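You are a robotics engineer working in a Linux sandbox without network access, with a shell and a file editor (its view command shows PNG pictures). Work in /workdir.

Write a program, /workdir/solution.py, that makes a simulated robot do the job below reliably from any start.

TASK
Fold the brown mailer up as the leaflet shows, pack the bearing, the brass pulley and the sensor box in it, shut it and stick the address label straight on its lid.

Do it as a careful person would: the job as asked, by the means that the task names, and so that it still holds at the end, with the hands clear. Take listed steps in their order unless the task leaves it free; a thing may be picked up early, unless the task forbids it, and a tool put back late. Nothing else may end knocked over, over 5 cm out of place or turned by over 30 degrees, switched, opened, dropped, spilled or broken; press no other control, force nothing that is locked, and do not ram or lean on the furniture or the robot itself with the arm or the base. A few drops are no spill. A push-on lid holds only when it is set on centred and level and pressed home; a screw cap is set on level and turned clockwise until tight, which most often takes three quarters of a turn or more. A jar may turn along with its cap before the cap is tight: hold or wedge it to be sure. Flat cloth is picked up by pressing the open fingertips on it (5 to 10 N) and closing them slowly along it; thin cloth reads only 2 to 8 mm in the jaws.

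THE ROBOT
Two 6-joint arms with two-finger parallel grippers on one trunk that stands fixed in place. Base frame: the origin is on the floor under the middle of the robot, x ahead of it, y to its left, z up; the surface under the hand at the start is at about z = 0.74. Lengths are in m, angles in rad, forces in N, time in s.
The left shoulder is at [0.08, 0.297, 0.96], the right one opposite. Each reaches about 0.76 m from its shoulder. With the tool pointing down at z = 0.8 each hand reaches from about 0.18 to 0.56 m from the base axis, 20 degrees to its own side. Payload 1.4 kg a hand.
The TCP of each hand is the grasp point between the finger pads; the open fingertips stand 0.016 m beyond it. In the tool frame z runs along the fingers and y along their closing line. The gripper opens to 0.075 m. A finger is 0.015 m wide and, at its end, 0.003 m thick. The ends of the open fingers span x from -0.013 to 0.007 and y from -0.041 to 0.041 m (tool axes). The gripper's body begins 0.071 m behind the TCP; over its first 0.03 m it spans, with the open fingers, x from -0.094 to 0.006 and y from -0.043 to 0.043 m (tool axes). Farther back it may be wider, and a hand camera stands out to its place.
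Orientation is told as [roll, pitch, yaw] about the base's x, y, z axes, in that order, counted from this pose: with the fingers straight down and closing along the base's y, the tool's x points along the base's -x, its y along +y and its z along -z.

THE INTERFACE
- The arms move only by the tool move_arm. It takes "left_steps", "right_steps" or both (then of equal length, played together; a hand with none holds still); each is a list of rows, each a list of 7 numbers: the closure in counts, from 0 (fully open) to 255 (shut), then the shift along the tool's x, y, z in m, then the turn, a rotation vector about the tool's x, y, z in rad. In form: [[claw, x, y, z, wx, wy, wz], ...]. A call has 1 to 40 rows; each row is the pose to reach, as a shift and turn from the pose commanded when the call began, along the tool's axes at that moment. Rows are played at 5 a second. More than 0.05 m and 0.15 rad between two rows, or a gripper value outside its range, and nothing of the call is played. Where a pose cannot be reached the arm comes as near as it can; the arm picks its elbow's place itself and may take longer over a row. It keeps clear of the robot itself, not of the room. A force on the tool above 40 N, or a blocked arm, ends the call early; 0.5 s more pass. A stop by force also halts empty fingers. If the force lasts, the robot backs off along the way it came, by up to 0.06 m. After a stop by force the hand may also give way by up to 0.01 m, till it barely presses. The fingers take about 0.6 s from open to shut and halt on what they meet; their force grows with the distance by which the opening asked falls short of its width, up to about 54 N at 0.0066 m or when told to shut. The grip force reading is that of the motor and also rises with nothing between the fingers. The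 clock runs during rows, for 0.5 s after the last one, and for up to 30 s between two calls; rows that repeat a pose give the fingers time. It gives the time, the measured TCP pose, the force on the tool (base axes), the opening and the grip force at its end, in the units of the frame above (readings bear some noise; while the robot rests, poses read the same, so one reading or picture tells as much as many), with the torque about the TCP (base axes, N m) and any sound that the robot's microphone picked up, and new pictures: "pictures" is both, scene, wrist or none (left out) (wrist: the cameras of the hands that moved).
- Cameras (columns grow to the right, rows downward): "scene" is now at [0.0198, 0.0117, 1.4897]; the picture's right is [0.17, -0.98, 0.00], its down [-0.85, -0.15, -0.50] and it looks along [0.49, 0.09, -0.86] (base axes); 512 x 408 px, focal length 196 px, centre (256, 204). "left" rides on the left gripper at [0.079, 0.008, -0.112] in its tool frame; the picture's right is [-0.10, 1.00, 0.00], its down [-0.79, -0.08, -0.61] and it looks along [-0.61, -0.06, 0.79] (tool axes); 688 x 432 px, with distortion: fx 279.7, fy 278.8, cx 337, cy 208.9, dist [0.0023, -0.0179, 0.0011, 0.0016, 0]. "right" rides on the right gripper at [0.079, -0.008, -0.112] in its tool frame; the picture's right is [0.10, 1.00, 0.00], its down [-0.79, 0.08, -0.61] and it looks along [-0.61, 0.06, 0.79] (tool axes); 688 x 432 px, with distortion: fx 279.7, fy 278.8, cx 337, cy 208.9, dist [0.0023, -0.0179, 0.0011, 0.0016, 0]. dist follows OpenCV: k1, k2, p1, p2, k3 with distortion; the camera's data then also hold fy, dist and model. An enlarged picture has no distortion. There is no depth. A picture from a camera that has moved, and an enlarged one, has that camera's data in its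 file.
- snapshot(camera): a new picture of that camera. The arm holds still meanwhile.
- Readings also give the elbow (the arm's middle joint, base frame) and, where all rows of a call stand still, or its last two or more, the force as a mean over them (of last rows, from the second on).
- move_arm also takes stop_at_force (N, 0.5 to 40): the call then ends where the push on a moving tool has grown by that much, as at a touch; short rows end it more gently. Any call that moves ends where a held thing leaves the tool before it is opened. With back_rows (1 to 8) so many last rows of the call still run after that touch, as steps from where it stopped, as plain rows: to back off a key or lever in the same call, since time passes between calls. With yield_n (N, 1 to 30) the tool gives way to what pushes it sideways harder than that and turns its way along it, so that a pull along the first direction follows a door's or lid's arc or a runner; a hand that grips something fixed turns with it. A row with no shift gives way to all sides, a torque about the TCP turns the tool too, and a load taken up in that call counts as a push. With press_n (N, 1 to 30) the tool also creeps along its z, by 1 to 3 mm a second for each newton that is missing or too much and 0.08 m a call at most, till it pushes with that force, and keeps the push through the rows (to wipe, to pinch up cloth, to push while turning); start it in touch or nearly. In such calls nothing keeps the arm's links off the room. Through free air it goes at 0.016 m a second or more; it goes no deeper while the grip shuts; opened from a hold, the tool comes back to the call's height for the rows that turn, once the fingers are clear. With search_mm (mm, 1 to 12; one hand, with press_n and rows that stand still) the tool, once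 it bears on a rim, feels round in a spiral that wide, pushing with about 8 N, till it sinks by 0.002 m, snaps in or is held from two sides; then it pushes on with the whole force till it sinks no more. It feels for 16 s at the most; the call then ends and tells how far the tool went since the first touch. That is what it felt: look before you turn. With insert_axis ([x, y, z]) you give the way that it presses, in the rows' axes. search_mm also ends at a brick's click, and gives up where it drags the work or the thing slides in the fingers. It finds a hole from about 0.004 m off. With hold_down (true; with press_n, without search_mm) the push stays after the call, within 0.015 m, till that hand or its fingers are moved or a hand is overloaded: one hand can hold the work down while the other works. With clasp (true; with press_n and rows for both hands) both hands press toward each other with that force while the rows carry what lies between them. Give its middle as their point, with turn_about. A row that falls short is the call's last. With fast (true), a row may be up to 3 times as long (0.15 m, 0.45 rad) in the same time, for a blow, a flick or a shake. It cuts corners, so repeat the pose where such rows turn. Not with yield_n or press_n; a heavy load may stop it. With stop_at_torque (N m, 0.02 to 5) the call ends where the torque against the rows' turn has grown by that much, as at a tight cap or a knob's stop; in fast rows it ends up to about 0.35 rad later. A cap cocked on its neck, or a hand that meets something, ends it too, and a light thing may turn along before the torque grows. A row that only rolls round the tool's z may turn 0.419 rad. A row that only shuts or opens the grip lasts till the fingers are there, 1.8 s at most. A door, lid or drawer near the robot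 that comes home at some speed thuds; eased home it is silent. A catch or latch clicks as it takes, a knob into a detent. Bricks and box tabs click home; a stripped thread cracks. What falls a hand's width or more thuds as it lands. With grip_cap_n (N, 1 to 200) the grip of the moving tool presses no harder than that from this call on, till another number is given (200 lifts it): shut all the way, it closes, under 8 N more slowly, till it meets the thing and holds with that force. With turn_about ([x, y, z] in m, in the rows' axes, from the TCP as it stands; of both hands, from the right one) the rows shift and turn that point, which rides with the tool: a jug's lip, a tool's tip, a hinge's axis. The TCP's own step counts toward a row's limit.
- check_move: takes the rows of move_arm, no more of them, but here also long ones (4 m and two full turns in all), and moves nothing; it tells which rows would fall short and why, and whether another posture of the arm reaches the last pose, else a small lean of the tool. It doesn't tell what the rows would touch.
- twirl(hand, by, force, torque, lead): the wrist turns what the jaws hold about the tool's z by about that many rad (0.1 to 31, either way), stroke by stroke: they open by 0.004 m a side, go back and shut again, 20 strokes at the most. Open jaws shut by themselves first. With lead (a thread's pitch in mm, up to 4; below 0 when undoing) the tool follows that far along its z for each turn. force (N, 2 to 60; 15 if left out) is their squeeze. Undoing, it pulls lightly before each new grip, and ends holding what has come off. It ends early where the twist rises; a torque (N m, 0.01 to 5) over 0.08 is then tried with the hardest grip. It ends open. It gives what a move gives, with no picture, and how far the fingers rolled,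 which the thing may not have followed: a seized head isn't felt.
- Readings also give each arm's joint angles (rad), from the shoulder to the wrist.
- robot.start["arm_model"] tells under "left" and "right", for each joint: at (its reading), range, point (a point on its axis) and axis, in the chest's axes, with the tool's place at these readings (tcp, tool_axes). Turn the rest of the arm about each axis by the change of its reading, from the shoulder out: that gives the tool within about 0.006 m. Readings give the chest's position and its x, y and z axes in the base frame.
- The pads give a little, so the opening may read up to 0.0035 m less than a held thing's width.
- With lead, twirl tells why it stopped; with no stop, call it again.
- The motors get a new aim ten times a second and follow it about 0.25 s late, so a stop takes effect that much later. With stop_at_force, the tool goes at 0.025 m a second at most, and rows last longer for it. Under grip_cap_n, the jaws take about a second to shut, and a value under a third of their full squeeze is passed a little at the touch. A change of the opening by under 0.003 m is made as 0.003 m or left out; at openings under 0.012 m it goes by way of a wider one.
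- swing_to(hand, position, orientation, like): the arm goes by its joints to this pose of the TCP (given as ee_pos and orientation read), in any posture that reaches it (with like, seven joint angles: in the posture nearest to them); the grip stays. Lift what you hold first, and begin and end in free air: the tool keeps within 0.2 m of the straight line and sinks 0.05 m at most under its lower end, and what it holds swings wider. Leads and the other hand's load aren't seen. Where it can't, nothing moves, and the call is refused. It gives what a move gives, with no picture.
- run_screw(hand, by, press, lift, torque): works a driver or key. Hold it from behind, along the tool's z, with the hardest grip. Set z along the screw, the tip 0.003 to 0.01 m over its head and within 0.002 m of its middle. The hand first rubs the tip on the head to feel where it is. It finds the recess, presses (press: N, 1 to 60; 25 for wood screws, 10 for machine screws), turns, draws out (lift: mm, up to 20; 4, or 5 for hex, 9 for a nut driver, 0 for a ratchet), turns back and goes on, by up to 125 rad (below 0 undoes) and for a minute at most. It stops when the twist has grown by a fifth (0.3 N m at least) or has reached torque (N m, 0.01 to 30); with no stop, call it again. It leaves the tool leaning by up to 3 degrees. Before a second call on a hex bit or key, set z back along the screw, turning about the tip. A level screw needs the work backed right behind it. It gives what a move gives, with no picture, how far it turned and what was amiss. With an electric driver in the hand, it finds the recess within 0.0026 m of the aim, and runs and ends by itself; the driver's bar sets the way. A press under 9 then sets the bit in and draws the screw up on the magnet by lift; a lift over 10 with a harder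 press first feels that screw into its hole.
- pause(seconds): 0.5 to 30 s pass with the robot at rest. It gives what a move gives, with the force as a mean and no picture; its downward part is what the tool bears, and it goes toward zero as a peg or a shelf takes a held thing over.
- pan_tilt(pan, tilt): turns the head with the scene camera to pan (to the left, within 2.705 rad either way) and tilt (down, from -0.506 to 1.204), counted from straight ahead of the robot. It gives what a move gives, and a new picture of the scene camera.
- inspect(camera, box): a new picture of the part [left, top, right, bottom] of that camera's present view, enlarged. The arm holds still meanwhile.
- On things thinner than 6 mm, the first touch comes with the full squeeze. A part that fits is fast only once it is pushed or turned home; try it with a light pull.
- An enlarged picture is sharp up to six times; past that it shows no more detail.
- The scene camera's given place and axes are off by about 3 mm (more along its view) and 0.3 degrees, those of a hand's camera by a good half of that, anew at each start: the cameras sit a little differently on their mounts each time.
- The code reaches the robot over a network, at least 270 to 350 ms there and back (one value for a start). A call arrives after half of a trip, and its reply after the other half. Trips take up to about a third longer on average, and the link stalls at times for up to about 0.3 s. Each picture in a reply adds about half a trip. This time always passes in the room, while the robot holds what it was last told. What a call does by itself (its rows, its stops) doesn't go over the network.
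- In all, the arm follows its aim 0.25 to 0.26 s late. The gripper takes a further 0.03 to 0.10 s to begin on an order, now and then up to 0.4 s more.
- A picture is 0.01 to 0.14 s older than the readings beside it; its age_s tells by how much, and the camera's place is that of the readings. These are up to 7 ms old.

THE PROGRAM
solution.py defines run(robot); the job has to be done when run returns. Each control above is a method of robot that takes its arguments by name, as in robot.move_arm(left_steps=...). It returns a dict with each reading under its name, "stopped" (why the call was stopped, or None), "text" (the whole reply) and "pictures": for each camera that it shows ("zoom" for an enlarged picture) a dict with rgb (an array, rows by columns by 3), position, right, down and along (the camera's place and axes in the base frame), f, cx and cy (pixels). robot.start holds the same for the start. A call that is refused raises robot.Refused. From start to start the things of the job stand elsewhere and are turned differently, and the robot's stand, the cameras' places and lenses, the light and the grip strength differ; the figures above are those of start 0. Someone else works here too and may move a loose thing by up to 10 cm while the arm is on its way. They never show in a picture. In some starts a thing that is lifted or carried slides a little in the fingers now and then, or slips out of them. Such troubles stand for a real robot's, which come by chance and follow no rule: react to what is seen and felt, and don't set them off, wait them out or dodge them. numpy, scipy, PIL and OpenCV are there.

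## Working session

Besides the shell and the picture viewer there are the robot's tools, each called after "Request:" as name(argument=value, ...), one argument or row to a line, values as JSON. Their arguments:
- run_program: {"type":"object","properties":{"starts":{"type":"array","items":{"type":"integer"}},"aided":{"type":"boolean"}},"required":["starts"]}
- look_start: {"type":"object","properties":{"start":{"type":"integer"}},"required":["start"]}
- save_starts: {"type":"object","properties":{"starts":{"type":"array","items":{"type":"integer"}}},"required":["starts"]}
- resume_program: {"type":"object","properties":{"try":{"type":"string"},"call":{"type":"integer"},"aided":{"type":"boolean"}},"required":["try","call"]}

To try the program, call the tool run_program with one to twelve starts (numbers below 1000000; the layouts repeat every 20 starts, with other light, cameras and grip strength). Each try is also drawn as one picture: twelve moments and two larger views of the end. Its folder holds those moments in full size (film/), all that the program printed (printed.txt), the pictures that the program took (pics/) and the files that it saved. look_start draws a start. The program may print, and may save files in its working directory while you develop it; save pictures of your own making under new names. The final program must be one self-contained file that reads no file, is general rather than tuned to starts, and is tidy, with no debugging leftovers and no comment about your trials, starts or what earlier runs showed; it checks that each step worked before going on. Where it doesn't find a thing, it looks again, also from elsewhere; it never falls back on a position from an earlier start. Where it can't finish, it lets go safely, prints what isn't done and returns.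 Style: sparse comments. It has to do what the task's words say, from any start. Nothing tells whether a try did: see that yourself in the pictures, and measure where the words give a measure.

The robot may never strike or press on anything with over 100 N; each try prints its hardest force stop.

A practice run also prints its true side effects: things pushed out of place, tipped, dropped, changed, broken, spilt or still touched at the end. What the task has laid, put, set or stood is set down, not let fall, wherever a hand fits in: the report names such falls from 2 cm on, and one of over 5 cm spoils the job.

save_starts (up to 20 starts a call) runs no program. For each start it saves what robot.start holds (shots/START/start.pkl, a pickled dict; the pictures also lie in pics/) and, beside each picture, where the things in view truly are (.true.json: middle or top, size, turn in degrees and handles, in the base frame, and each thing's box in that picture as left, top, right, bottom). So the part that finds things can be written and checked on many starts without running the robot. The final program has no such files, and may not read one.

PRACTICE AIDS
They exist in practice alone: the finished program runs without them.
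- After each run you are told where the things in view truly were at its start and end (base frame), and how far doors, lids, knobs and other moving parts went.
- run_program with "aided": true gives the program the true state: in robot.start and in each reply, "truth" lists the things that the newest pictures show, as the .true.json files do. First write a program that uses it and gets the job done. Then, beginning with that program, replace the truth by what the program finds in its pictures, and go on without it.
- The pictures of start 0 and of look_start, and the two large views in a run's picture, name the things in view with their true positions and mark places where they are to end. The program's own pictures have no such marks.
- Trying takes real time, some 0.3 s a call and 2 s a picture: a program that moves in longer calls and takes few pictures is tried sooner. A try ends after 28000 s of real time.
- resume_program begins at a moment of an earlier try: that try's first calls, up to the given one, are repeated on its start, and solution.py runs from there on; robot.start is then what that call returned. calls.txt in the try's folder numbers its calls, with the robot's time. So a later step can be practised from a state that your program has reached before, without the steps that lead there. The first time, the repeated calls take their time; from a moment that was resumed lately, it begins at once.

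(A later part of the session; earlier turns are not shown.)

```bash
cd /workdir; ./lg 095_start149 | tail -40; echo ------; ./lg 095_start169 | tail -40; echo -----; ./lg 095_start150 | tail -40
```

```text
128 [395] stroke 0: r(84 -17 24) e(-1 3 0) g10 F(1 -2 2)
129 [397] stroke 1: r(89 -20 22) e(-6 0 -2) g18 F(2 0 14)
!! stopped in row 7 (right hand): the held thing left the tool; the commanded pose is now the 6 of 8 []
131 [402] stroke 2: r(86 -27 12) e(1 -7 -12) g9 F(-1 0 0)
132 [404] stroke 3: r(89 -28 20) e(-3 -8 -5) g12 F(4 -4 12)
133 [407] stroke 4: r(86 -29 10) e(1 -9 -13) g9 F(0 -2 -2)
134 [412] stroke 5: r(78 -29 36) e(-2 -8 -7) g25 F(-2 -1 -3) CLICK
139 look (398 27 -91) seen 0.62 err(3 -4 -0.0) right outer=88 back=89 lid=-1 | bw=88 fw=88 lbe=-11 rwt=95
== side1: call 140 sim 422 real 960
142 look (398 26 -90) seen 0.66 err(3 -5 0.1) back=89 lid=-1 | rfe=89 riw=85 row=90 rwt=95
145 look (405 -4 -90) seen 0.41 err(4 -3 -0.6) back=83 lid=7 | bw=88 fw=89 rbe=89 rfe=89 riw=86 row=90 rwt=94
== swap: call 146 sim 440 real 997
148 [446] ear over: l(90 16 17) e(4 -1 -5) g0 F(0 1 1)
149 [448] ear free: l(146 20 64) e(2 -5 -8) g0 F(-2 0 -3)
151 [455] ear over: l(56 -46 13) e(4 -12 -5) g0 F(1 1 1)
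152 [457] ear free: l(139 -25 61) e(1 -6 -7) g0 F(-2 3 -2)
154 [463] ear over: l(52 46 30) e(0 9 6) g0 F(2 -2 1)
155 [465] ear free: l(140 21 68) e(2 -2 -6) g0 F(-2 2 -2)
158 look (403 -6 -89) seen 0.50 err(4 -4 -0.3) back=89 lid=-2 left wing=1 | bw=89 fw=89 rbe=89 rfe=89 riw=86 row=90 rwt=95
== ears2: call 159 sim 473 real 1082
161 [482] edge: l(165 -28 13) e(-1 -1 -2) g71 F(4 1 -2) r(89 -20 29) e(0 -1 0) g9 F(-1 2 14)
162 [485] top bent: l(71 -26 45) e(-2 1 1) g71 F(2 -1 0)
164 look (403 -8 -89) seen 0.46 err(4 -6 -0.2) left top=61 | bw=89 fw=89 liw=2.9 rbe=90 rfe=90 riw=85 row=90 rwt=95
167 [496] side ajar: l(79 -25 80) e(-14 -1 7) g75 F(1 0 0)
168 [500] side up: l(46 -25 78) e(-14 -1 10) g75 F(0 -1 1)
170 [506] stroke 0: l(82 -22 19) e(-3 -2 -4) g0 F(-1 1 0)
174 look (402 23 -89) seen 0.38 err(2 30 -0.2) left outer=27 back=12 lid=2 | bw=89 fw=90 liw=2.2 rbe=90 rfe=90 riw=86 row=90 rwt=95
177 [522] side ajar: l(77 -29 79) e(-16 -5 7) g75 F(1 0 0)
178 [526] side up: l(52 -25 73) e(-8 -1 6) g75 F(5 -3 4)
180 [532] stroke 0: l(62 -17 21) e(-23 3 -2) g4 F(-5 -1 -1)
184 look (401 29 -90) seen 0.43 err(2 29 -0.1) left outer=22 back=-14 lid=52 | bw=89 fw=89 liw=2.4 rbe=89 rfe=89 riw=86 row=90 rwt=95
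186 [547] side ajar: l(77 -30 80) e(-16 -6 8) g75 F(2 -1 0)
187 [551] side up: l(50 -27 72) e(-11 -3 5) g75 F(1 -1 0)
189 [557] stroke 0: l(60 -17 21) e(-25 3 -1) g5 F(-8 2 -5)
193 look (401 31 -89) seen 0.38 err(3 26 -0.6) left outer=14 back=-13 lid=68 | bw=89 fw=89 liw=2.4 rbe=89 rfe=89 riw=85 row=90 rwt=95
195 [572] side ajar: l(78 -30 79) e(-15 -6 7) g75 F(1 0 0)
196 [576] side up: l(51 -27 71) e(-9 -3 4) g75 F(2 0 0)
198 [582] stroke 0: l(61 -18 20) e(-24 2 -2) g6 F(-7 1 -2)
202 look (400 35 -90) seen 0.41 err(4 25 -0.7) left outer=17 back=-17 lid=55 | bw=89 fw=88 liw=2.5 rbe=89 rfe=89 riw=85 row=90 rwt=96
FAILED a side wall does not latch
------
249 look (413 7 -88) seen 0.86 err(3 2 0.0) lid=-2 | 
250 sensor box 0.31 (424 34) err(191 -222 -56) tilt 0 at [-27. 12.]
251 sensor box 0.92 (237 260) err(4 4 -1) tilt 0 
!! 13 of 16 ["left : row 15 (row 15: the arm would meet the robot's body; short by 0.007 m and 0.052 rad)"]
255 sensor box 0.77 (234 272) err(1 16 0) tilt 0 space 8 grip [69. 36. 0. 0.08]
!! -1 of 1 ["left : row 1 (row 1: the arm would meet the robot's body; short by 0.025 m and 0.087 rad)"]
!! 0 of 6 ["left : row 2 (row 2: the arm would meet the robot's body; short by 0.012 m and 0.017 rad)"]
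!! -1 of 8 ["left : row 1 (row 1: the arm would meet the robot's body; short by 0.026 m and 0.052 rad)"]
260 [661] shut: l(270 -161 67) e(0 1 -1) g59 F(1 -3 1)
!! -1 of 2 ["left : row 1 (row 1: the arm would meet the robot's body; short by 0.01 m and 0.052 rad)"]
261 [662] lifted: l(271 -161 67) e(0 1 -2) g39 F(1 -2 1)
263 [667] beside: l(217 -14 52) e(2 0 1) g0 F(0 -2 -4)
265 look (413 7 -88) seen 0.85 err(3 2 0.0) lid=-2 | 
266 sensor box 0.31 (424 35) err(191 -221 -57) tilt 0 at [-28. 12.]
267 sensor box 0.92 (237 260) err(4 4 -1) tilt 0 
!! 13 of 16 ["left : row 15 (row 15: the arm would meet the robot's body; short by 0.007 m and 0.052 rad)"]
271 sensor box 0.77 (234 271) err(1 15 0) tilt 0 space 8 grip [69. 36. 0. 0.08]
!! -1 of 1 ["left : row 1 (row 1: the arm would meet the robot's body; short by 0.025 m and 0.087 rad)"]
!! 0 of 6 ["left : row 2 (row 2: the arm would meet the robot's body; short by 0.011 m and 0.017 rad)"]
!! -1 of 8 ["left : row 1 (row 1: the arm would meet the robot's body; short by 0.026 m and 0.052 rad)"]
276 [687] shut: l(270 -161 67) e(0 1 -1) g47 F(-1 -1 1)
!! -1 of 2 ["left : row 1 (row 1: the arm would meet the robot's body; short by 0.01 m and 0.052 rad)"]
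277 [688] lifted: l(269 -161 67) e(-1 1 -1) g39 F(0 1 -1)
279 [694] beside: l(216 -14 52) e(1 1 1) g0 F(1 -2 0)
281 look (413 7 -88) seen 0.86 err(3 2 0.0) lid=-2 | 
282 sensor box 0.31 (424 35) err(191 -221 -56) tilt 0 at [-28. 12.]
283 sensor box 0.92 (237 260) err(4 4 -1) tilt 0 
!! 13 of 16 ["left : row 15 (row 15: the arm would meet the robot's body; short by 0.008 m and 0.052 rad)"]
287 sensor box 0.77 (234 272) err(1 16 0) tilt 0 space 8 grip [69. 36. 0. 0.08]
!! -1 of 1 ["left : row 1 (row 1: the arm would meet the robot's body; short by 0.025 m and 0.087 rad)"]
!! 0 of 6 ["left : row 2 (row 2: the arm would meet the robot's body; short by 0.012 m and 0.017 rad)"]
!! -1 of 8 ["left : row 1 (row 1: the arm would meet the robot's body; short by 0.027 m and 0.052 rad)"]
291 [712] shut: l(270 -161 66) e(0 0 -2) g59 F(-2 2 -1)
!! -1 of 2 ["left : row 1 (row 1: the arm would meet the robot's body; short by 0.01 m and 0.052 rad)"]
292 [713] lifted: l(271 -162 66) e(1 0 -2) g39 F(-1 -1 1)
294 [718] beside: l(216 -14 52) e(1 0 1) g0 F(0 0 -1)
296 look (413 7 -88) seen 0.85 err(3 2 0.0) lid=-2 | 
297 sensor box 0.31 (424 34) err(191 -222 -56) tilt 0 at [-27. 12.]
298 sensor box 0.92 (237 260) err(4 4 -1) tilt 0 
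FAILED the sensor box cannot be packed
-----
## 095_start150
 4 look (369 86 124) seen 0.65 err(-5 0 0.2) | 
 6 look (369 87 124) seen 0.81 err(-5 1 0.3) | 
 20 bearing 0.55 (557 429) err(-3 1) tilt 0 
FAILED the bearing cannot be found
```

```bash
cd /workdir; cat src/e_job.py
```

```text
# ---------------------------------------------------------------- the job

STANDING = {'front': 76, 'back': 86}
FORMED = {'front': 90, 'back': 89, 'front ear': 90, 'back ear': 90, 'outer': 90, 'top': 90, 'inner': 90}
SURE = {'bearing': 0.62, 'pulley': 0.76, 'sensor box': 0.68, 'label': 0.75}


class Job(Folder):
    def __init__(self, robot):
        super().__init__(Arms(robot), None)
        self.robot, self.cal = robot, Calibration(self.arms)
        self.folds, self.things, self.slack = {}, {}, 0.0

    def travel(self, ends, height=0.11, **options):
        solids = self.solids(*SHAPES) + self.standing() if 'label' in self.things else []
        self.arms.go({h: route(h, self.arms.aim[h], a, height, solids) + [a] for h, a in ends.items()}, 0.047, 0.143, **options)
        self.arms.reseat(*ends)

    def solids(self, *but):
        label = self.things['label']
        return [self.leaflet, Solid(label.at(0, 31), label.yaw, (60, 70), 0, 76)] + [
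            self.things[name] for name in SHAPES if name in self.things and name not in but]

    # ---- looking

    def look(self, *free):
        """Finds the mailer again; gives the share of its outline that was seen."""
        view = self.eye.zoom(self.box.at(0, 30, 20), 0.24)
        box = search_mailer(view, self.box, self.folds, 0.11, 30)
        folds = scan_folds(view, box, self.folds, free)
        if any(abs(folds[name] - self.folds.get(name, 0)) > 15 for name in free):
            box = search_mailer(view, self.box, folds, 0.11, 30)
            folds = scan_folds(view, box, folds, free)
        box, folds, seen = fit_mailer(view, box, folds, free)
        self.note_look(box, folds, seen, free)
        if seen > 0.25:
            self.box, self.folds = box, folds
        return seen

    def seek(self, view, name, centre, reach, packed=False):
        turning = name not in ('bearing', 'pulley')
        place = spot(view, name, centre, reach, 0.002, np.arange(0, 360, 10 if turning else 360) * DEG, packed)[1]
        score, place = spot(view, name, place.centre, 0.008, 0.0007, place.yaw + (np.arange(-7, 8) * DEG if turning else np.zeros(1)), packed)
        return score, Part(name, place.centre, place.yaw) if name in SHAPES else place

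    def search(self, names):
        """The best matches for these things on the table; one near the thing's last place is trusted more."""
        best = dict.fromkeys(names, (0, None))
        for name in self.things.keys() & names:
            centre = self.things[name].centre
            score, place = self.seek(self.eye.zoom(centre, 0.1), name, centre, 0.02)
            best[name] = score + 0.1, place
        for x, y, radius in ((0.45, 0.24, 0.29), (0.45, -0.26, 0.29), (0.33, 0.25, 0.2), (0.6, 0.25, 0.2), (0.45, 0, 0.2), (0.42, 0.47, 0.2)):
            missing = [name for name in names if best[name][0] < SURE[name] + 0.06]
            if missing:
                view = self.eye.zoom(np.array([x, y, TABLE]), radius)
            for name in missing:
                best[name] = max(best[name], self.seek(view, name, np.array([x, y]), radius), key=lambda b: b[0])
        return best

    def find(self, *names):
        """Finds these things, if need be with the hands swung farther out of the way."""
        best = self.search(names)
        if any(best[name][0] < SURE[name] for name in names):
            self.travel(WIDE, 0.2)
            best = self.search(names)
            self.travel(PARK, 0.2)
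        for name, (score, place) in best.items():
            self.note_thing(name, score, place)
            if score < SURE[name] - 0.05:
                raise Failed(f'the {name} cannot be found')
            self.things[name] = place

    def survey(self):
        self.travel(PARK, 0.2)
        self.eye = Eye(self.robot)
        wide = self.eye.wide
        self.find_mailer()
        foot = find_leaflet(wide)
        self.leaflet = Solid(foot.at(0, 40), foot.yaw, (195, 40), 0, 300)
        self.front = table_edge(wide, np.array([0.42, 0, TABLE]), -X)[0]
        self.left = table_edge(wide, np.array([0.42, 0.3, TABLE]), Y)[1]
        self.find(*SURE)

    def calibrate(self, poses):
        """Shows the flat blank to both hand cameras; the pictures count only if it has stayed where it was."""
        A, box, shots = self.arms, self.box, []
        x, y = np.clip(box.at(0, 50)[:2], (0.33, -0.1), (0.41, 0.1))
        for dx, dy, z, yaw, lean in poses:
            aims = {h: Aim([x + dx, y + dy * s, TABLE + z], tool(-yaw * DEG * s, Y * s, lean * DEG), OPEN) for h, s in SIDE.items()}
            A.go({h: [a] for h, a in aims.items()}, 0.045, pictures='wrist')
            views = {h: View(A.reply['pictures'][h]) for h in HANDS}
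            shots += [(self.cal.mount(h, view), view) for h, view in views.items()]
        self.watch_blank()
        if np.linalg.norm(self.box.at(0, 200) - box.at(0, 200)) + np.linalg.norm(self.box.centre - box.centre) < 0.006:
            for shot in shots:
                self.cal.add(*shot, box)
            A.aim = {h: Aim(*A.pose(h), OPEN) for h in HANDS}

    def measure_arms(self):
        usual = [(0, 0.10, 0.13, 20, 9), (0, 0.13, 0.12, 70, 0), (-0.03, 0.11, 0.15, 45, 9)]
        other = [(0.02, 0.10, 0.15, 30, 0), (-0.03, 0.14, 0.13, 60, 9), (-0.04, 0.09, 0.12, 5, 9)]
        for poses in (usual, other, usual):
            self.calibrate(poses)
            if min(map(self.cal.count, HANDS)) >= 2:
                return
        raise Failed('the hand cameras do not see the flat mailer')

    # ---- making room

    def choose_places(self):
        """Where the mailer is to lie for each run of steps, and what that leaves of the table."""
        F, fixed = Folder, self.solids(*SHAPES)
        sides = {h: [(F.ears, h), (F.upright, h), (F.side_top, h), (F.side_wall, h), (F.side_down, h)] for h in HANDS}
        self.walls = Rehearsal({}, 0.075, (F.front_wall, 'right'), (F.front_over, 'right'), (F.back_wall, 'right'))
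        runs = {'walls': (self.walls, 0.36, 0.03, (0, -8, 8, 16, 24)),
                'right': (Rehearsal(STANDING, 0.085, (F.steady, 'left'), *sides['right']), 0.405, 0.03, (0,)),
                'left': (Rehearsal(STANDING, 0.085, (F.hold_side, 'right'), *sides['left']), 0.405, -0.01, (0,))}
        self.places, self.space = {}, {}
        for name, (run, *near) in runs.items():
            self.places[name], self.space[name] = run.best_place(*near, fixed, self.front, self.arms)
        self.places['lid'] = Box((0.41, 0.015), -90 * DEG)
        goal = self.places['walls'].at(*MIDDLE)
        self.pivot = max((goal + d for d in grid(0.08, 0.01).reshape(-1, 3) if (goal + d)[0] > self.front + 0.1),
                         key=lambda p: min(SWEEP + 0.01, *(s.beside(p) for s in fixed)) - np.linalg.norm(p - goal) / 10)
        path = self.blank_path(wrap(self.places['walls'].yaw - self.box.yaw), True)
        self.busy = np.vstack([moved(self.places[name], runs[name][0].cloud) for name in runs]
                              + [moved(box, rim_points({})) for box in path])

    def packing_room(self, name, parts):
        """The room for taking this part as packing needs it, with those that are packed later still there."""
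        box, part, order = self.places['lid'], parts[name], list(PACKING)
        solids = [parts[other] for other in order[order.index(name) + 1:] if other in parts] + self.solids(*SHAPES)
        space = part.best_grip(solids + [Solid(box.at(0, 15), box.yaw, (140, 75), 0, 260)], PACKING[name][:1])[0]
        return min(space, part.centre[1] - box.centre[1] - 0.2, part.distance(self.busy) - 0.015)

    def parking_spot(self, name, grip, stay):
        """A part's place out of the way, and the grip's yaw there."""
        others, options = self.solids(name), []
        for x, y in itertools.product(np.arange(max(0.3, self.front + 0.05), 0.57, 0.02), np.arange(0.3, min(self.left - 0.055, 0.47), 0.02)):
            part = Part(name, (x, y))
            free = min(min(s.beside(part.centre) for s in others) - 0.06, part.distance(self.busy) - 0.015)
            options.append((min(free, 0.025) - abs(x - {'bearing': 0.38, 'pulley': 0.44, 'sensor box': 0.5}[name]) / 15 - y / 25, x, y))
        best = (-np.inf, None, None)
        for _, x, y in sorted(options, reverse=True)[:25]:
            yaws = np.array([0, 20, -20, 45, -45, 90, -90, 180, 160, 200]) * DEG
            space, yaw = max((min(0.012, room('left', Part(name, (x, y)).grip(yaw, *grip[1:]), others)) - k / 1e4, yaw) for k, yaw in enumerate(yaws))
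            parts = {**stay, name: Part(name, (x, y), yaw)}
            best = max(best, (min([space] + [self.packing_room(n, parts) for n in parts]), parts[name], yaw), key=lambda b: b[0])
            if best[0] > 0.009:
                break
        return best[1:]

    def fetch(self, name, leans, askew=False):
        """Takes the part with the left hand and lifts it; gives the grip."""
        A, h, stayed = self.arms, 'left', False
        for _ in range(6):
            part = self.things[name]
            space, (yaw, *grip) = part.best_grip(self.solids(name) + self.standing(), leans, askew)
            self.travel({h: part.grip(yaw, *grip, 0.055), 'right': PARK['right']}, 0.055)
            A.settle(h, within=0.003, tries=1)
            score, seen = self.seek(self.cal.correct(h, View(self.robot.snapshot(camera=h)['pictures'][h])), name, part.centre, 0.035)
            self.note_thing(name, score, seen, 'space %.0f grip %s' % (space * 1000, np.round([yaw / DEG, *grip], 2)))
            turned = 0 if part.round else wrap(seen.yaw - part.yaw, np.pi)
            sure = score > 0.45 and np.linalg.norm(seen.centre - part.centre) < 0.018 and abs(turned) < 0.2
            if sure or stayed:
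                a = seen.grip(yaw + turned, *grip) if sure else part.grip(yaw, *grip)
                A.go({h: [a.but(Z * 0.032)]})
                A.settle(h, tries=1)
                A.go({h: [a]}, step=0.012)
                A.settle(h, tries=1)
                A.go({h: [a.but(gap=0)] * 7}, grip_cap_n=40 if part.round else 25)
                self.note('shut', h)
                A.go({h: [a.but(Z * 0.036, gap=0)]}, step=0.012)
                A.settle(h, within=0.003)
                self.note('lifted', h)
                if self.holds(part):
                    return (yaw, *grip)
                A.go({h: [a.but(Z * 0.004, gap=0)] + [a.but(Z * 0.004)] * 3 + [a.but(Z * 0.06)]}, step=0.015)
            self.travel({h: PARK[h]})
            self.find(name)
            stayed = np.linalg.norm(self.things[name].centre - part.centre) < 0.005
        raise Failed(f'the {name} cannot be picked up')

    def holds(self, part):
        return -0.008 < self.arms.gap('left') - part.width < 0.004

    def standing(self):
        box, lid = Solid(self.box.centre, self.box.yaw, (90, 55), 0, 57), Solid(self.box.at(0, 53), self.box.yaw, (122, 4), 0, 210)
        return [] if self.folds.get('back', 0) < 45 else [box] if self.folds.get('lid', 0) > 60 else [box, lid]

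    def park(self, name, stay):
        """Sets a part aside where packing can take it."""
        A, h = self.arms, 'left'
        grip = self.fetch(name, (15, 0, 28, 42, 52, -12, -25), True)
        part, yaw = self.parking_spot(name, grip, stay)

        def at(z, gap=0):
            return part.grip(yaw, *grip[1:3], gap, z * MM)

        self.travel({h: at(36)}, 0.04, resume=0)
        A.settle(h, within=0.003, tries=1)
        held, wide = self.holds(part), min(OPEN, part.width + 0.02)
        self.note('parked %s %s' % (np.round(part.centre[:2], 2), held), h)
        A.go({h: [at(z) for z in (25, 14, 8, 4, 0, -3, -6, -6)] + [at(-3, wide)] * 4 + [at(20, wide), at(55, wide)]})
        self.things[name] = part

    def clear_table(self):
        for _ in range(4):
            parts = {name: self.things[name] for name in PACKING}
            stay = {name: part for name, part in parts.items() if self.packing_room(name, parts) > 0.004}
            if len(stay) == len(parts):
                return
            while len(stay) < len(parts):
                name = max((n for n in parts if n not in stay), key=lambda n: min(0.008, parts[n].best_grip(self.solids(n), (15, 42, -25))[0]) + parts[n].centre[1] / 100)
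                self.park(name, stay)
                stay[name] = self.things[name]
            self.watch_blank()
            self.find(*PACKING)
            if all(np.linalg.norm(self.things[name].centre - stay[name].centre) < 0.015 for name in stay):
                return

    def blank_path(self, turn, last):
        """Places of the blank as it is turned by this much, and taken to where it is folded if that is the last turn."""
        goal = self.places['walls']
        stops = [self.box]
        if abs(turn) > 20 * DEG or not last:
            stops += [Box(self.pivot - Box((0, 0), yaw).at(*MIDDLE), yaw) for yaw in self.box.yaw + turn * np.array([0.1, 0.9 if last else 1])]
        stops += [Box(goal.centre, self.box.yaw + turn)] if last else []
        path = [self.box]
        for a, b in zip(stops, stops[1:]):
            far = np.linalg.norm(b.at(*MIDDLE) - a.at(*MIDDLE)) + 0.16 * abs(b.yaw - a.yaw)
            path += [between(a, b, t) for t in span(0, 1, 0.06 / (far + 1e-6))[1:]]
        return path

    def best_slide(self):
        """The room, the cage and the path for the next slide of the blank; a large turn may be made in parts."""
        turn, best = wrap(self.places['walls'].yaw - self.box.yaw), (-np.inf, None, None)
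        for part in [turn] + [np.sign(turn) * a * DEG for a in (95, 70, 45, 20, 0) if a * DEG < abs(turn) - 0.2]:
            path = self.blank_path(part, part == turn)
            if best[0] < 0.008 and (abs(part) > 0.3 or part == turn or np.linalg.norm(self.pivot - self.box.at(*MIDDLE)) > 0.05):
                best = max(best, (*best_cage(path, self.solids(), self.front), path), key=lambda b: b[0])
        return best

    def slide_blank(self):
        """Cages the blank between two fingertips and slides it toward its place."""
        A, (score, cage, path) = self.arms, self.best_slide()
        if cage is None:
            raise Failed('the flat mailer cannot be slid into place')
        self.note('cage %.0f turn %.0f of %.0f %s' % (score * 1000, (path[-1].yaw - path[0].yaw) / DEG, wrap(self.places['walls'].yaw - self.box.yaw) / DEG, [(c[0][0][:2], c[1]) for c in cage.values()]))

        rise = dict.fromkeys(HANDS, 0.0)

        def tip(h, box, out=0.0, push=(0, 0, 0)):
            (at, outward), pose = cage[h]
            return fingertip(h, box.at(*at + out * outward), *pose).but(Z * rise[h] * (1 - 0.6 * path.index(box) / len(path)), push=push)

        def squeeze(h, box):
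            return 1.5 * unit(tip(OTHER[h], box).p - tip(h, box).p) - 3 * Z

        above = {h: tip(h, path[0], 20) for h in HANDS}
        self.travel({h: a.but(Z * 0.025) for h, a in above.items()})
        A.settle(*HANDS, within=0.002)
        A.go({h: [a.but(Z * z * MM) for z in (15, 10, 6, 3, 0, -3)] + [a.but(push=-Z * f) for f in (2, 3.5, 3.5)] for h, a in above.items()})
< truncated lines 267-273 >
            A.go({h: [A.aim[h].but(0.8 * np.clip(A.aim[h].p - A.pose(h)[0], -0.015, 0.015) * (1, 1, 0))] * 2 for h in HANDS}, resume=0)
            self.note('trimmed', *HANDS)
        out = {h: MM * path[-1].R @ cage[h][0][1] for h in HANDS}
        ends = {h: A.aim[h].but(p=A.pose(h)[0], push=0 * Z) for h in HANDS}
        A.go({h: [a.but(out[h] * k + Z * z * MM) for k, z in ((4, -2), (10, 2), (14, 6), (16, 14), (16, 40))] for h, a in ends.items()})
        self.box = path[-1]

    def find_mailer(self):
        """Searches the whole table for the flat blank, if need be with the hands swung farther out of the way."""
        for hands in (WIDE, PARK):
            self.box = search_mailer(self.eye.zoom(np.array([0.42, 0, TABLE]), 0.6), Box((0.42, 0), 0), {}, 0.3, 180)
            if self.look() > 0.25:
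                self.eye.gauge(self.box)
                if self.look() > 0.4:
                    return
            self.travel(hands, 0.2)
        raise Failed('the flat mailer cannot be found')

    def watch_blank(self):
        self.travel(PARK)
        if self.look() < 0.4:
            self.find_mailer()

    def in_place(self, slack):
        goal = self.places['walls']
        if np.linalg.norm(self.box.centre - goal.centre) > 0.035 or abs(wrap(self.box.yaw - goal.yaw)) > 10 * DEG:
            return False
        space = min(self.walls.clearance(self.box, self.solids(), self.front), self.walls.freedom(self.box, self.arms))
        self.note('space %.0f' % (space * 1000))
        return space > min(0.008, self.space['walls'] - 0.003) - slack * MM

    def place_blank(self, slack=0):
        for attempt in range(9):
            if self.in_place(slack + 1.8 * attempt):
                self.slack = max(self.slack, slack + 1.8 * attempt)
                return
            self.slide_blank()
            self.watch_blank()
        raise Failed('the flat mailer cannot be slid into place')

    def refine_arms(self):
        """Measures the arms once more, low down where they are to work."""
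        shots = len(self.cal.shots)
        for _ in range(2):
            if len(self.cal.shots) == shots:
                self.calibrate([(-0.02, 0.10, 0.07, 5, 9), (-0.04, 0.13, 0.05, 50, 22), (0.02, 0.14, 0.06, 80, 8)])
                self.place_blank(self.slack + 2)

    # ---- folding

    def stand_aside(self, *hands):
        self.arms.go({h: self.clear(h, 0.02) + [self.aside(h)] for h in hands})
        self.arms.reseat(*hands)

    def raise_front(self):
        h = 'right'
        self.travel({h: self.aside(h) for h in HANDS})
        for _ in range(8):
            if self.look('front', 'right front ear') < 0.4 or self.folds['front'] < 12 and not self.in_place(self.slack + 7):
                self.folds = {}
                self.watch_blank()
                self.place_blank(self.slack)
                self.travel({h: self.aside(h) for h in HANDS})
                continue
            if self.folds['front'] > 55:
                self.folds['front'] = 74
                return
            if self.folds['front'] < 12:
                self.front_wall(h, self.folds['right front ear'] < 22)
                self.folds.update({'front': 25, 'right front ear': 28})
            else:
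                self.front_over(h)
                self.folds['front'] = 74
            self.arms.go({h: [self.aside(h)]})
            self.arms.reseat(h)
        raise Failed('the front wall does not stay up')

    def raise_back(self):
        for _ in range(5):
            if self.back_wall('right', self.folds.get('right wing', 0) < 22):
                self.folds.update({'back': 86, 'right wing': 5})
            self.stand_aside(*HANDS)
            self.look('back', 'lid', 'right wing')
            if self.folds['back'] > 65:
                return
        raise Failed('the back wall does not stay up')

    def fold_ears(self, h):
        self.ears(h)
        self.folds.update({f'{h} front ear': 88, f'{h} back ear': 88})
        self.stand_aside(h)
        if f'{OTHER[h]} outer' not in self.folds:
            self.look('back', 'lid', f'{h} wing')
            self.upright(h)
            self.stand_aside(h)
        self.look('back', 'lid', f'{h} wing')

    def fold_side(self, h):
        for thrust, lower in ((5.5, 0), (6.5, 3), (5, 6), (7.5, 3), (6, 9), (8.5, 6), (6.5, 12), (7.5, 9)):
            self.side_top(h, thrust, lower, self.folds.get(f'{h} top', 0))
            self.folds.update({f'{h} top': 60, f'{h} inner': 2})
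            self.look(f'{h} top')
            if self.folds[f'{h} top'] > 47:
                break
        else:
            raise Failed('a side wall cannot be turned up')
        standing = False
        for _ in range(4):
            latched = (standing or self.side_wall(h)) and self.side_down(h)
            self.stand_aside(h)
            self.folds.update({f'{h} outer': 75, f'{h} top': 75, f'{h} inner': 75})
            self.look(f'{h} outer', 'back', 'lid')
            standing = self.folds[f'{h} outer'] > 68
            if standing and latched:
                self.folds.update({f'{h} outer': 90, f'{h} top': 90, f'{h} inner': 90})
                return
        raise Failed('a side wall does not latch')

    def take_front(self):
        for _ in range(4):
            if self.steady('left', self.places['right']):
                self.folds['front'] = 88
                self.look('back', 'lid')
                return
            self.let_go('left')
            self.look('front', 'back', 'lid')
        raise Failed('the front wall cannot be gripped')

    def change_hands(self):
        self.let_go('left')
        self.look('back', 'lid')
        self.hold_side('right', self.places['left'])
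        self.look('back', 'lid')

    def set_for_packing(self):
        self.stand_aside('left')
        self.hold_side('right', self.places['lid'])
        self.let_go('right')
        self.folds.update(FORMED)
        self.look('back', 'lid', 'left outer', 'right outer')

    # ---- packing

    def stow(self, name):
        """Takes the held part into the mailer and sets it down there."""
        A, h, part = self.arms, 'left', self.things[name]
        lean, entry, *path, end = PACKING[name]

        def at(place, z, gap=0):
            return Part(name, self.box.at(*place)).grip(self.box.yaw + np.pi / 2, lean, 0, gap, CARD + z * MM)

        self.travel({h: at((-215, entry[1] - 18), 34)}, 0.04, resume=0)
        self.note('beside', h)
        if not self.holds(part):
            return
        self.look('lid')
        A.go({h: [at((-170, entry[1] - 18), 74), at((entry[0] - 20, entry[1] - 14), 74), at(entry, 66)]}, step=0.025, resume=0)
        A.settle(h)
        self.note('over', h)
        if self.holds(part):
            A.go({h: [at(entry, 12)]}, step=0.012)
            A.settle(h)
            A.go({h: [at(place, 12) for place in (*path, end, end)]}, step=0.008)
            self.note('there', h)
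            A.go({h: [at(end, z) for z in (7, 3, 0, -3, -5, -5)]})
            self.note('down', h)
            wide = part.width + 0.008
            way = [at(end, -4, wide)] * 4 + [at(end, 14, wide), at((end[0] * 0.7, end[1] - 14), 40, wide), at((end[0] * 0.6, min(end[1], 0) - 30), 80, wide)]
            A.go({h: way}, step=0.015)

    def packed(self, name, centre, reach):
        score, place = self.seek(self.eye.zoom(self.box.at(0, 0, 20), 0.12), name, centre, reach, True)
        self.note_thing(name, score, place, 'at %s' % np.round((place.centre - self.box.centre) @ self.box.R / MM)[:2])
        return score > 0.38 + 2 * (reach - 0.02) and (abs((place.centre - self.box.centre) @ self.box.R)[:2] < (0.075, 0.045)).all()

    def pack(self, name):
        for _ in range(4):
            self.fetch(name, PACKING[name][:1])
            self.stow(name)
            self.travel({'left': PARK['left']}, 0.07)
            self.look('lid')
            if self.packed(name, self.box.at(*PACKING[name][-1]), 0.02):
                break
            try:
                self.find(name)
            except Failed:
                if self.packed(name, self.box.centre, 0.06):
                    break
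                raise
        else:
            raise Failed(f'the {name} cannot be packed')
        del self.things[name]

    # ---- the lid and the label

    def fold_wings(self):
        self.travel({h: self.aside(h) for h in HANDS})
        self.hold_lid('left')
        self.note('lid held', 'left')
        for _ in range(3):
            self.first_wing('right')
            self.folds.update({'right wing': 85, 'lid': 0})
            self.look('right wing')
            if self.folds['right wing'] > 45:
                break
        self.last_wing('left')

    def lid_angle(self, h):
        """Looks at the lid from the side with a hand camera."""
        a = self.aim(h, (170, -10, 85), (90, 30, 0), 75)
        self.arms.go({h: [a.but(Z * 0.05), a, a]}, pictures='wrist')
        view = self.cal.correct(h, View(self.arms.reply['pictures'][h]))
        folds = scan_folds(view, self.box, self.folds, ['lid'])
        box, folds, seen = fit_mailer(view, self.box, folds, ['lid'])
        self.note_look(box, folds, seen, ['lid'])
        return folds['lid']

    def close_lid(self):
        h = 'right'
        self.shut(h)
        self.folds.update({'lid': 90, 'flap': 90, 'left wing': 90, 'right wing': 90})
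        for least in (86, 80, 78):
            self.stand_aside(h)
            self.look()
            if self.lid_angle(h) >= least:
                return
            self.stand_aside(h)
            self.press_lid(h)
        raise Failed('the lid does not stay shut')

    def take_label(self):
        A, h = self.arms, 'right'

        def at(slope, back=0.0):
            a = on_label(label.at(0, -28, 74.5), label.v, slope, 28)
            return a.but(-a.R[:, 2] * back)

        label = None
        for _ in range(3):
            self.travel(PARK)
            self.find('label')
            stayed, label = label and np.linalg.norm(label.centre - self.things['label'].centre) < 0.003, self.things['label']
            solids = self.standing() + [self.leaflet, Solid(label.at(0, 47), label.yaw, (60, 54), 0, 75)]
            slope = max(range(10, 46, 5), key=lambda t: min(0.006, room(h, at(t), solids), room(h, at(t, 0.035), solids)) - abs(t - 20) / 1e4)
            self.note('slope %d room %.0f' % (slope, 1000 * room(h, at(slope, 0.035), solids)))
            self.travel({h: at(slope, 0.035)}, 0.1)
            A.settle(h)
            score, seen = self.seek(self.eye.zoom(label.centre, 0.1), 'label', label.centre, 0.012)
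            self.note_thing('label', score, seen)
            if stayed or score > 0.5 and np.linalg.norm(seen.centre - label.centre) < 0.004:
                break
        A.go({h: [at(slope)]}, step=0.012)
        A.settle(h)
        self.note('at label', h)
        held = at(slope).but(gap=0)
        A.go({h: [held] * 6}, grip_cap_n=20)
        A.go({h: [held.but(Z * 0.015)]}, step=0.005)
        A.go({h: [held.but(Z * 0.06 - label.v * 0.02)]}, step=0.01)
        self.note('label up', h)

    def lay_label(self):
        """Lays the label's far end on the lid, pins it there and draws the fingers off; False if the jaws came empty."""
        A, h, o, way = self.arms, 'right', 'left', self.box.v
        far = self.box.at(18, 41, 54)

        def at(slope, gap=0, back=0):
            a = on_label(far + 0.069 * (np.sin(slope * DEG) * Z - np.cos(slope * DEG) * way) - way * back * MM, way, 24, gap)
            return a.but(-a.R[:, 1] * gap * MM / 2)

        self.travel({h: at(29).but(Z * 0.04)}, 0.12)
        A.go({h: [at(29).but(Z * 0.014)]})
        A.settle(h)
        view = self.eye.zoom(self.box.at(0, 0, 54), 0.1)
        bare = np.percentile(view.plan(view.brown, self.box.at(18, 24, 75), 0.008, 0.002), 25)
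        self.note('bare %.2f' % bare)
        if bare > 0.6:
            return False
        A.go({h: [at(29), at(20), at(12), at(12)]}, step=0.005)
        self.note('label down', h)
        pin = self.aim(o, (-18, 22, 54), (90, 33, -5))
        self.travel({o: self.aim(o, (170, 45, 130), (90, 33, -5))})
        A.go({o: [pin.but(Z * z * MM) for z in (60, 22, 11, 7, 3.5, 0)] + [pin.but(push=-Z * f) for f in (1, 2, 4, 10)]})
        A.go({h: [at(12, 12)] * 4 + [at(12, 12, 40)]}, step=0.005)
        self.note('label free', h, o)
        A.go({h: [at(12, 12, 45).but(self.box.u * 0.13 + Z * 0.03)]})
        self.travel({h: PARK[h].but(gap=0.012)})
        return True

    def rub_label(self):
        h, way = 'left', []
        for u, vs in ((-18, (22, 0, -16, -30)), (-1, (-30, -10, 12, 34)), (-35, (34, 12, -10, -30))):
            for v in vs:
                a = self.aim(h, (u, v, 54), (90, 30, -5))
                way += [a.but(Z * z * MM) for z in (12, 6, 2)] + [a.but(push=-Z * f) for f in (1.5, 3.5, 6, 0)] + [a.but(Z * 0.012)]
        self.arms.go({h: self.clear(h, 0.012) + way})
        self.travel(PARK)
        self.look()
        score, place = self.seek(self.eye.zoom(self.box.at(0, 0, 54), 0.12), 'stuck label', self.box.centre, 0.06)
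        self.note_thing('stuck label', score, place, 'at %s askew %.1f' % (np.round((place.centre - self.box.centre) @ self.box.R / MM)[:2], wrap(place.yaw - self.box.yaw) / DEG))
        if score < 0.5:
            raise Failed('the label is not seen on the lid')
        if abs(wrap(place.yaw - self.box.yaw, np.pi / 2)) > 8 * DEG:
            raise Failed('the label has stuck askew')

    # ---- the steps

    def lay_out(self):
        self.survey()
        self.measure_arms()
        self.choose_places()
        self.clear_table()
        self.place_blank()
        self.refine_arms()

    def fold_up(self):
        self.raise_front()
        self.raise_back()
        self.take_front()
        self.fold_ears('right')
        self.fold_side('right')
        self.change_hands()
        self.fold_ears('left')
        self.fold_side('left')
        self.set_for_packing()

    def shut_up(self):
        self.fold_wings()
        self.flap('right')
        self.close_lid()

    def stick_label(self):
        self.shove(Box((0.45, 0.02), -90 * DEG))
        self.look()
        for _ in range(3):
            self.take_label()
            if self.lay_label():
                return self.rub_label()
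        raise Failed('the label cannot be taken')

    def give_up(self):
        """Sets down a part that is being carried, lets go and draws the hands back."""
        A = self.arms
        for h in HANDS:
            a = A.aim[h].but(push=0 * Z, twist=0 * Z)
            if a.gap == 0 and A.gap(h) > 0.032:
                A.go({h: [a, a.but(Z * (TABLE - a.p[2]))]}, step=0.005, resume=0, stop_at_force=8)
            a = A.aim[h].but(push=0 * Z, twist=0 * Z)
            wide = a.but(gap=min(OPEN, A.gap(h) + 0.02))
            A.go({h: [a] + [wide] * 4 + [wide.but(-a.R[:, 2] * 0.06)]}, resume=0, grip_cap_n=200)
        self.travel(PARK, 0.22)
```

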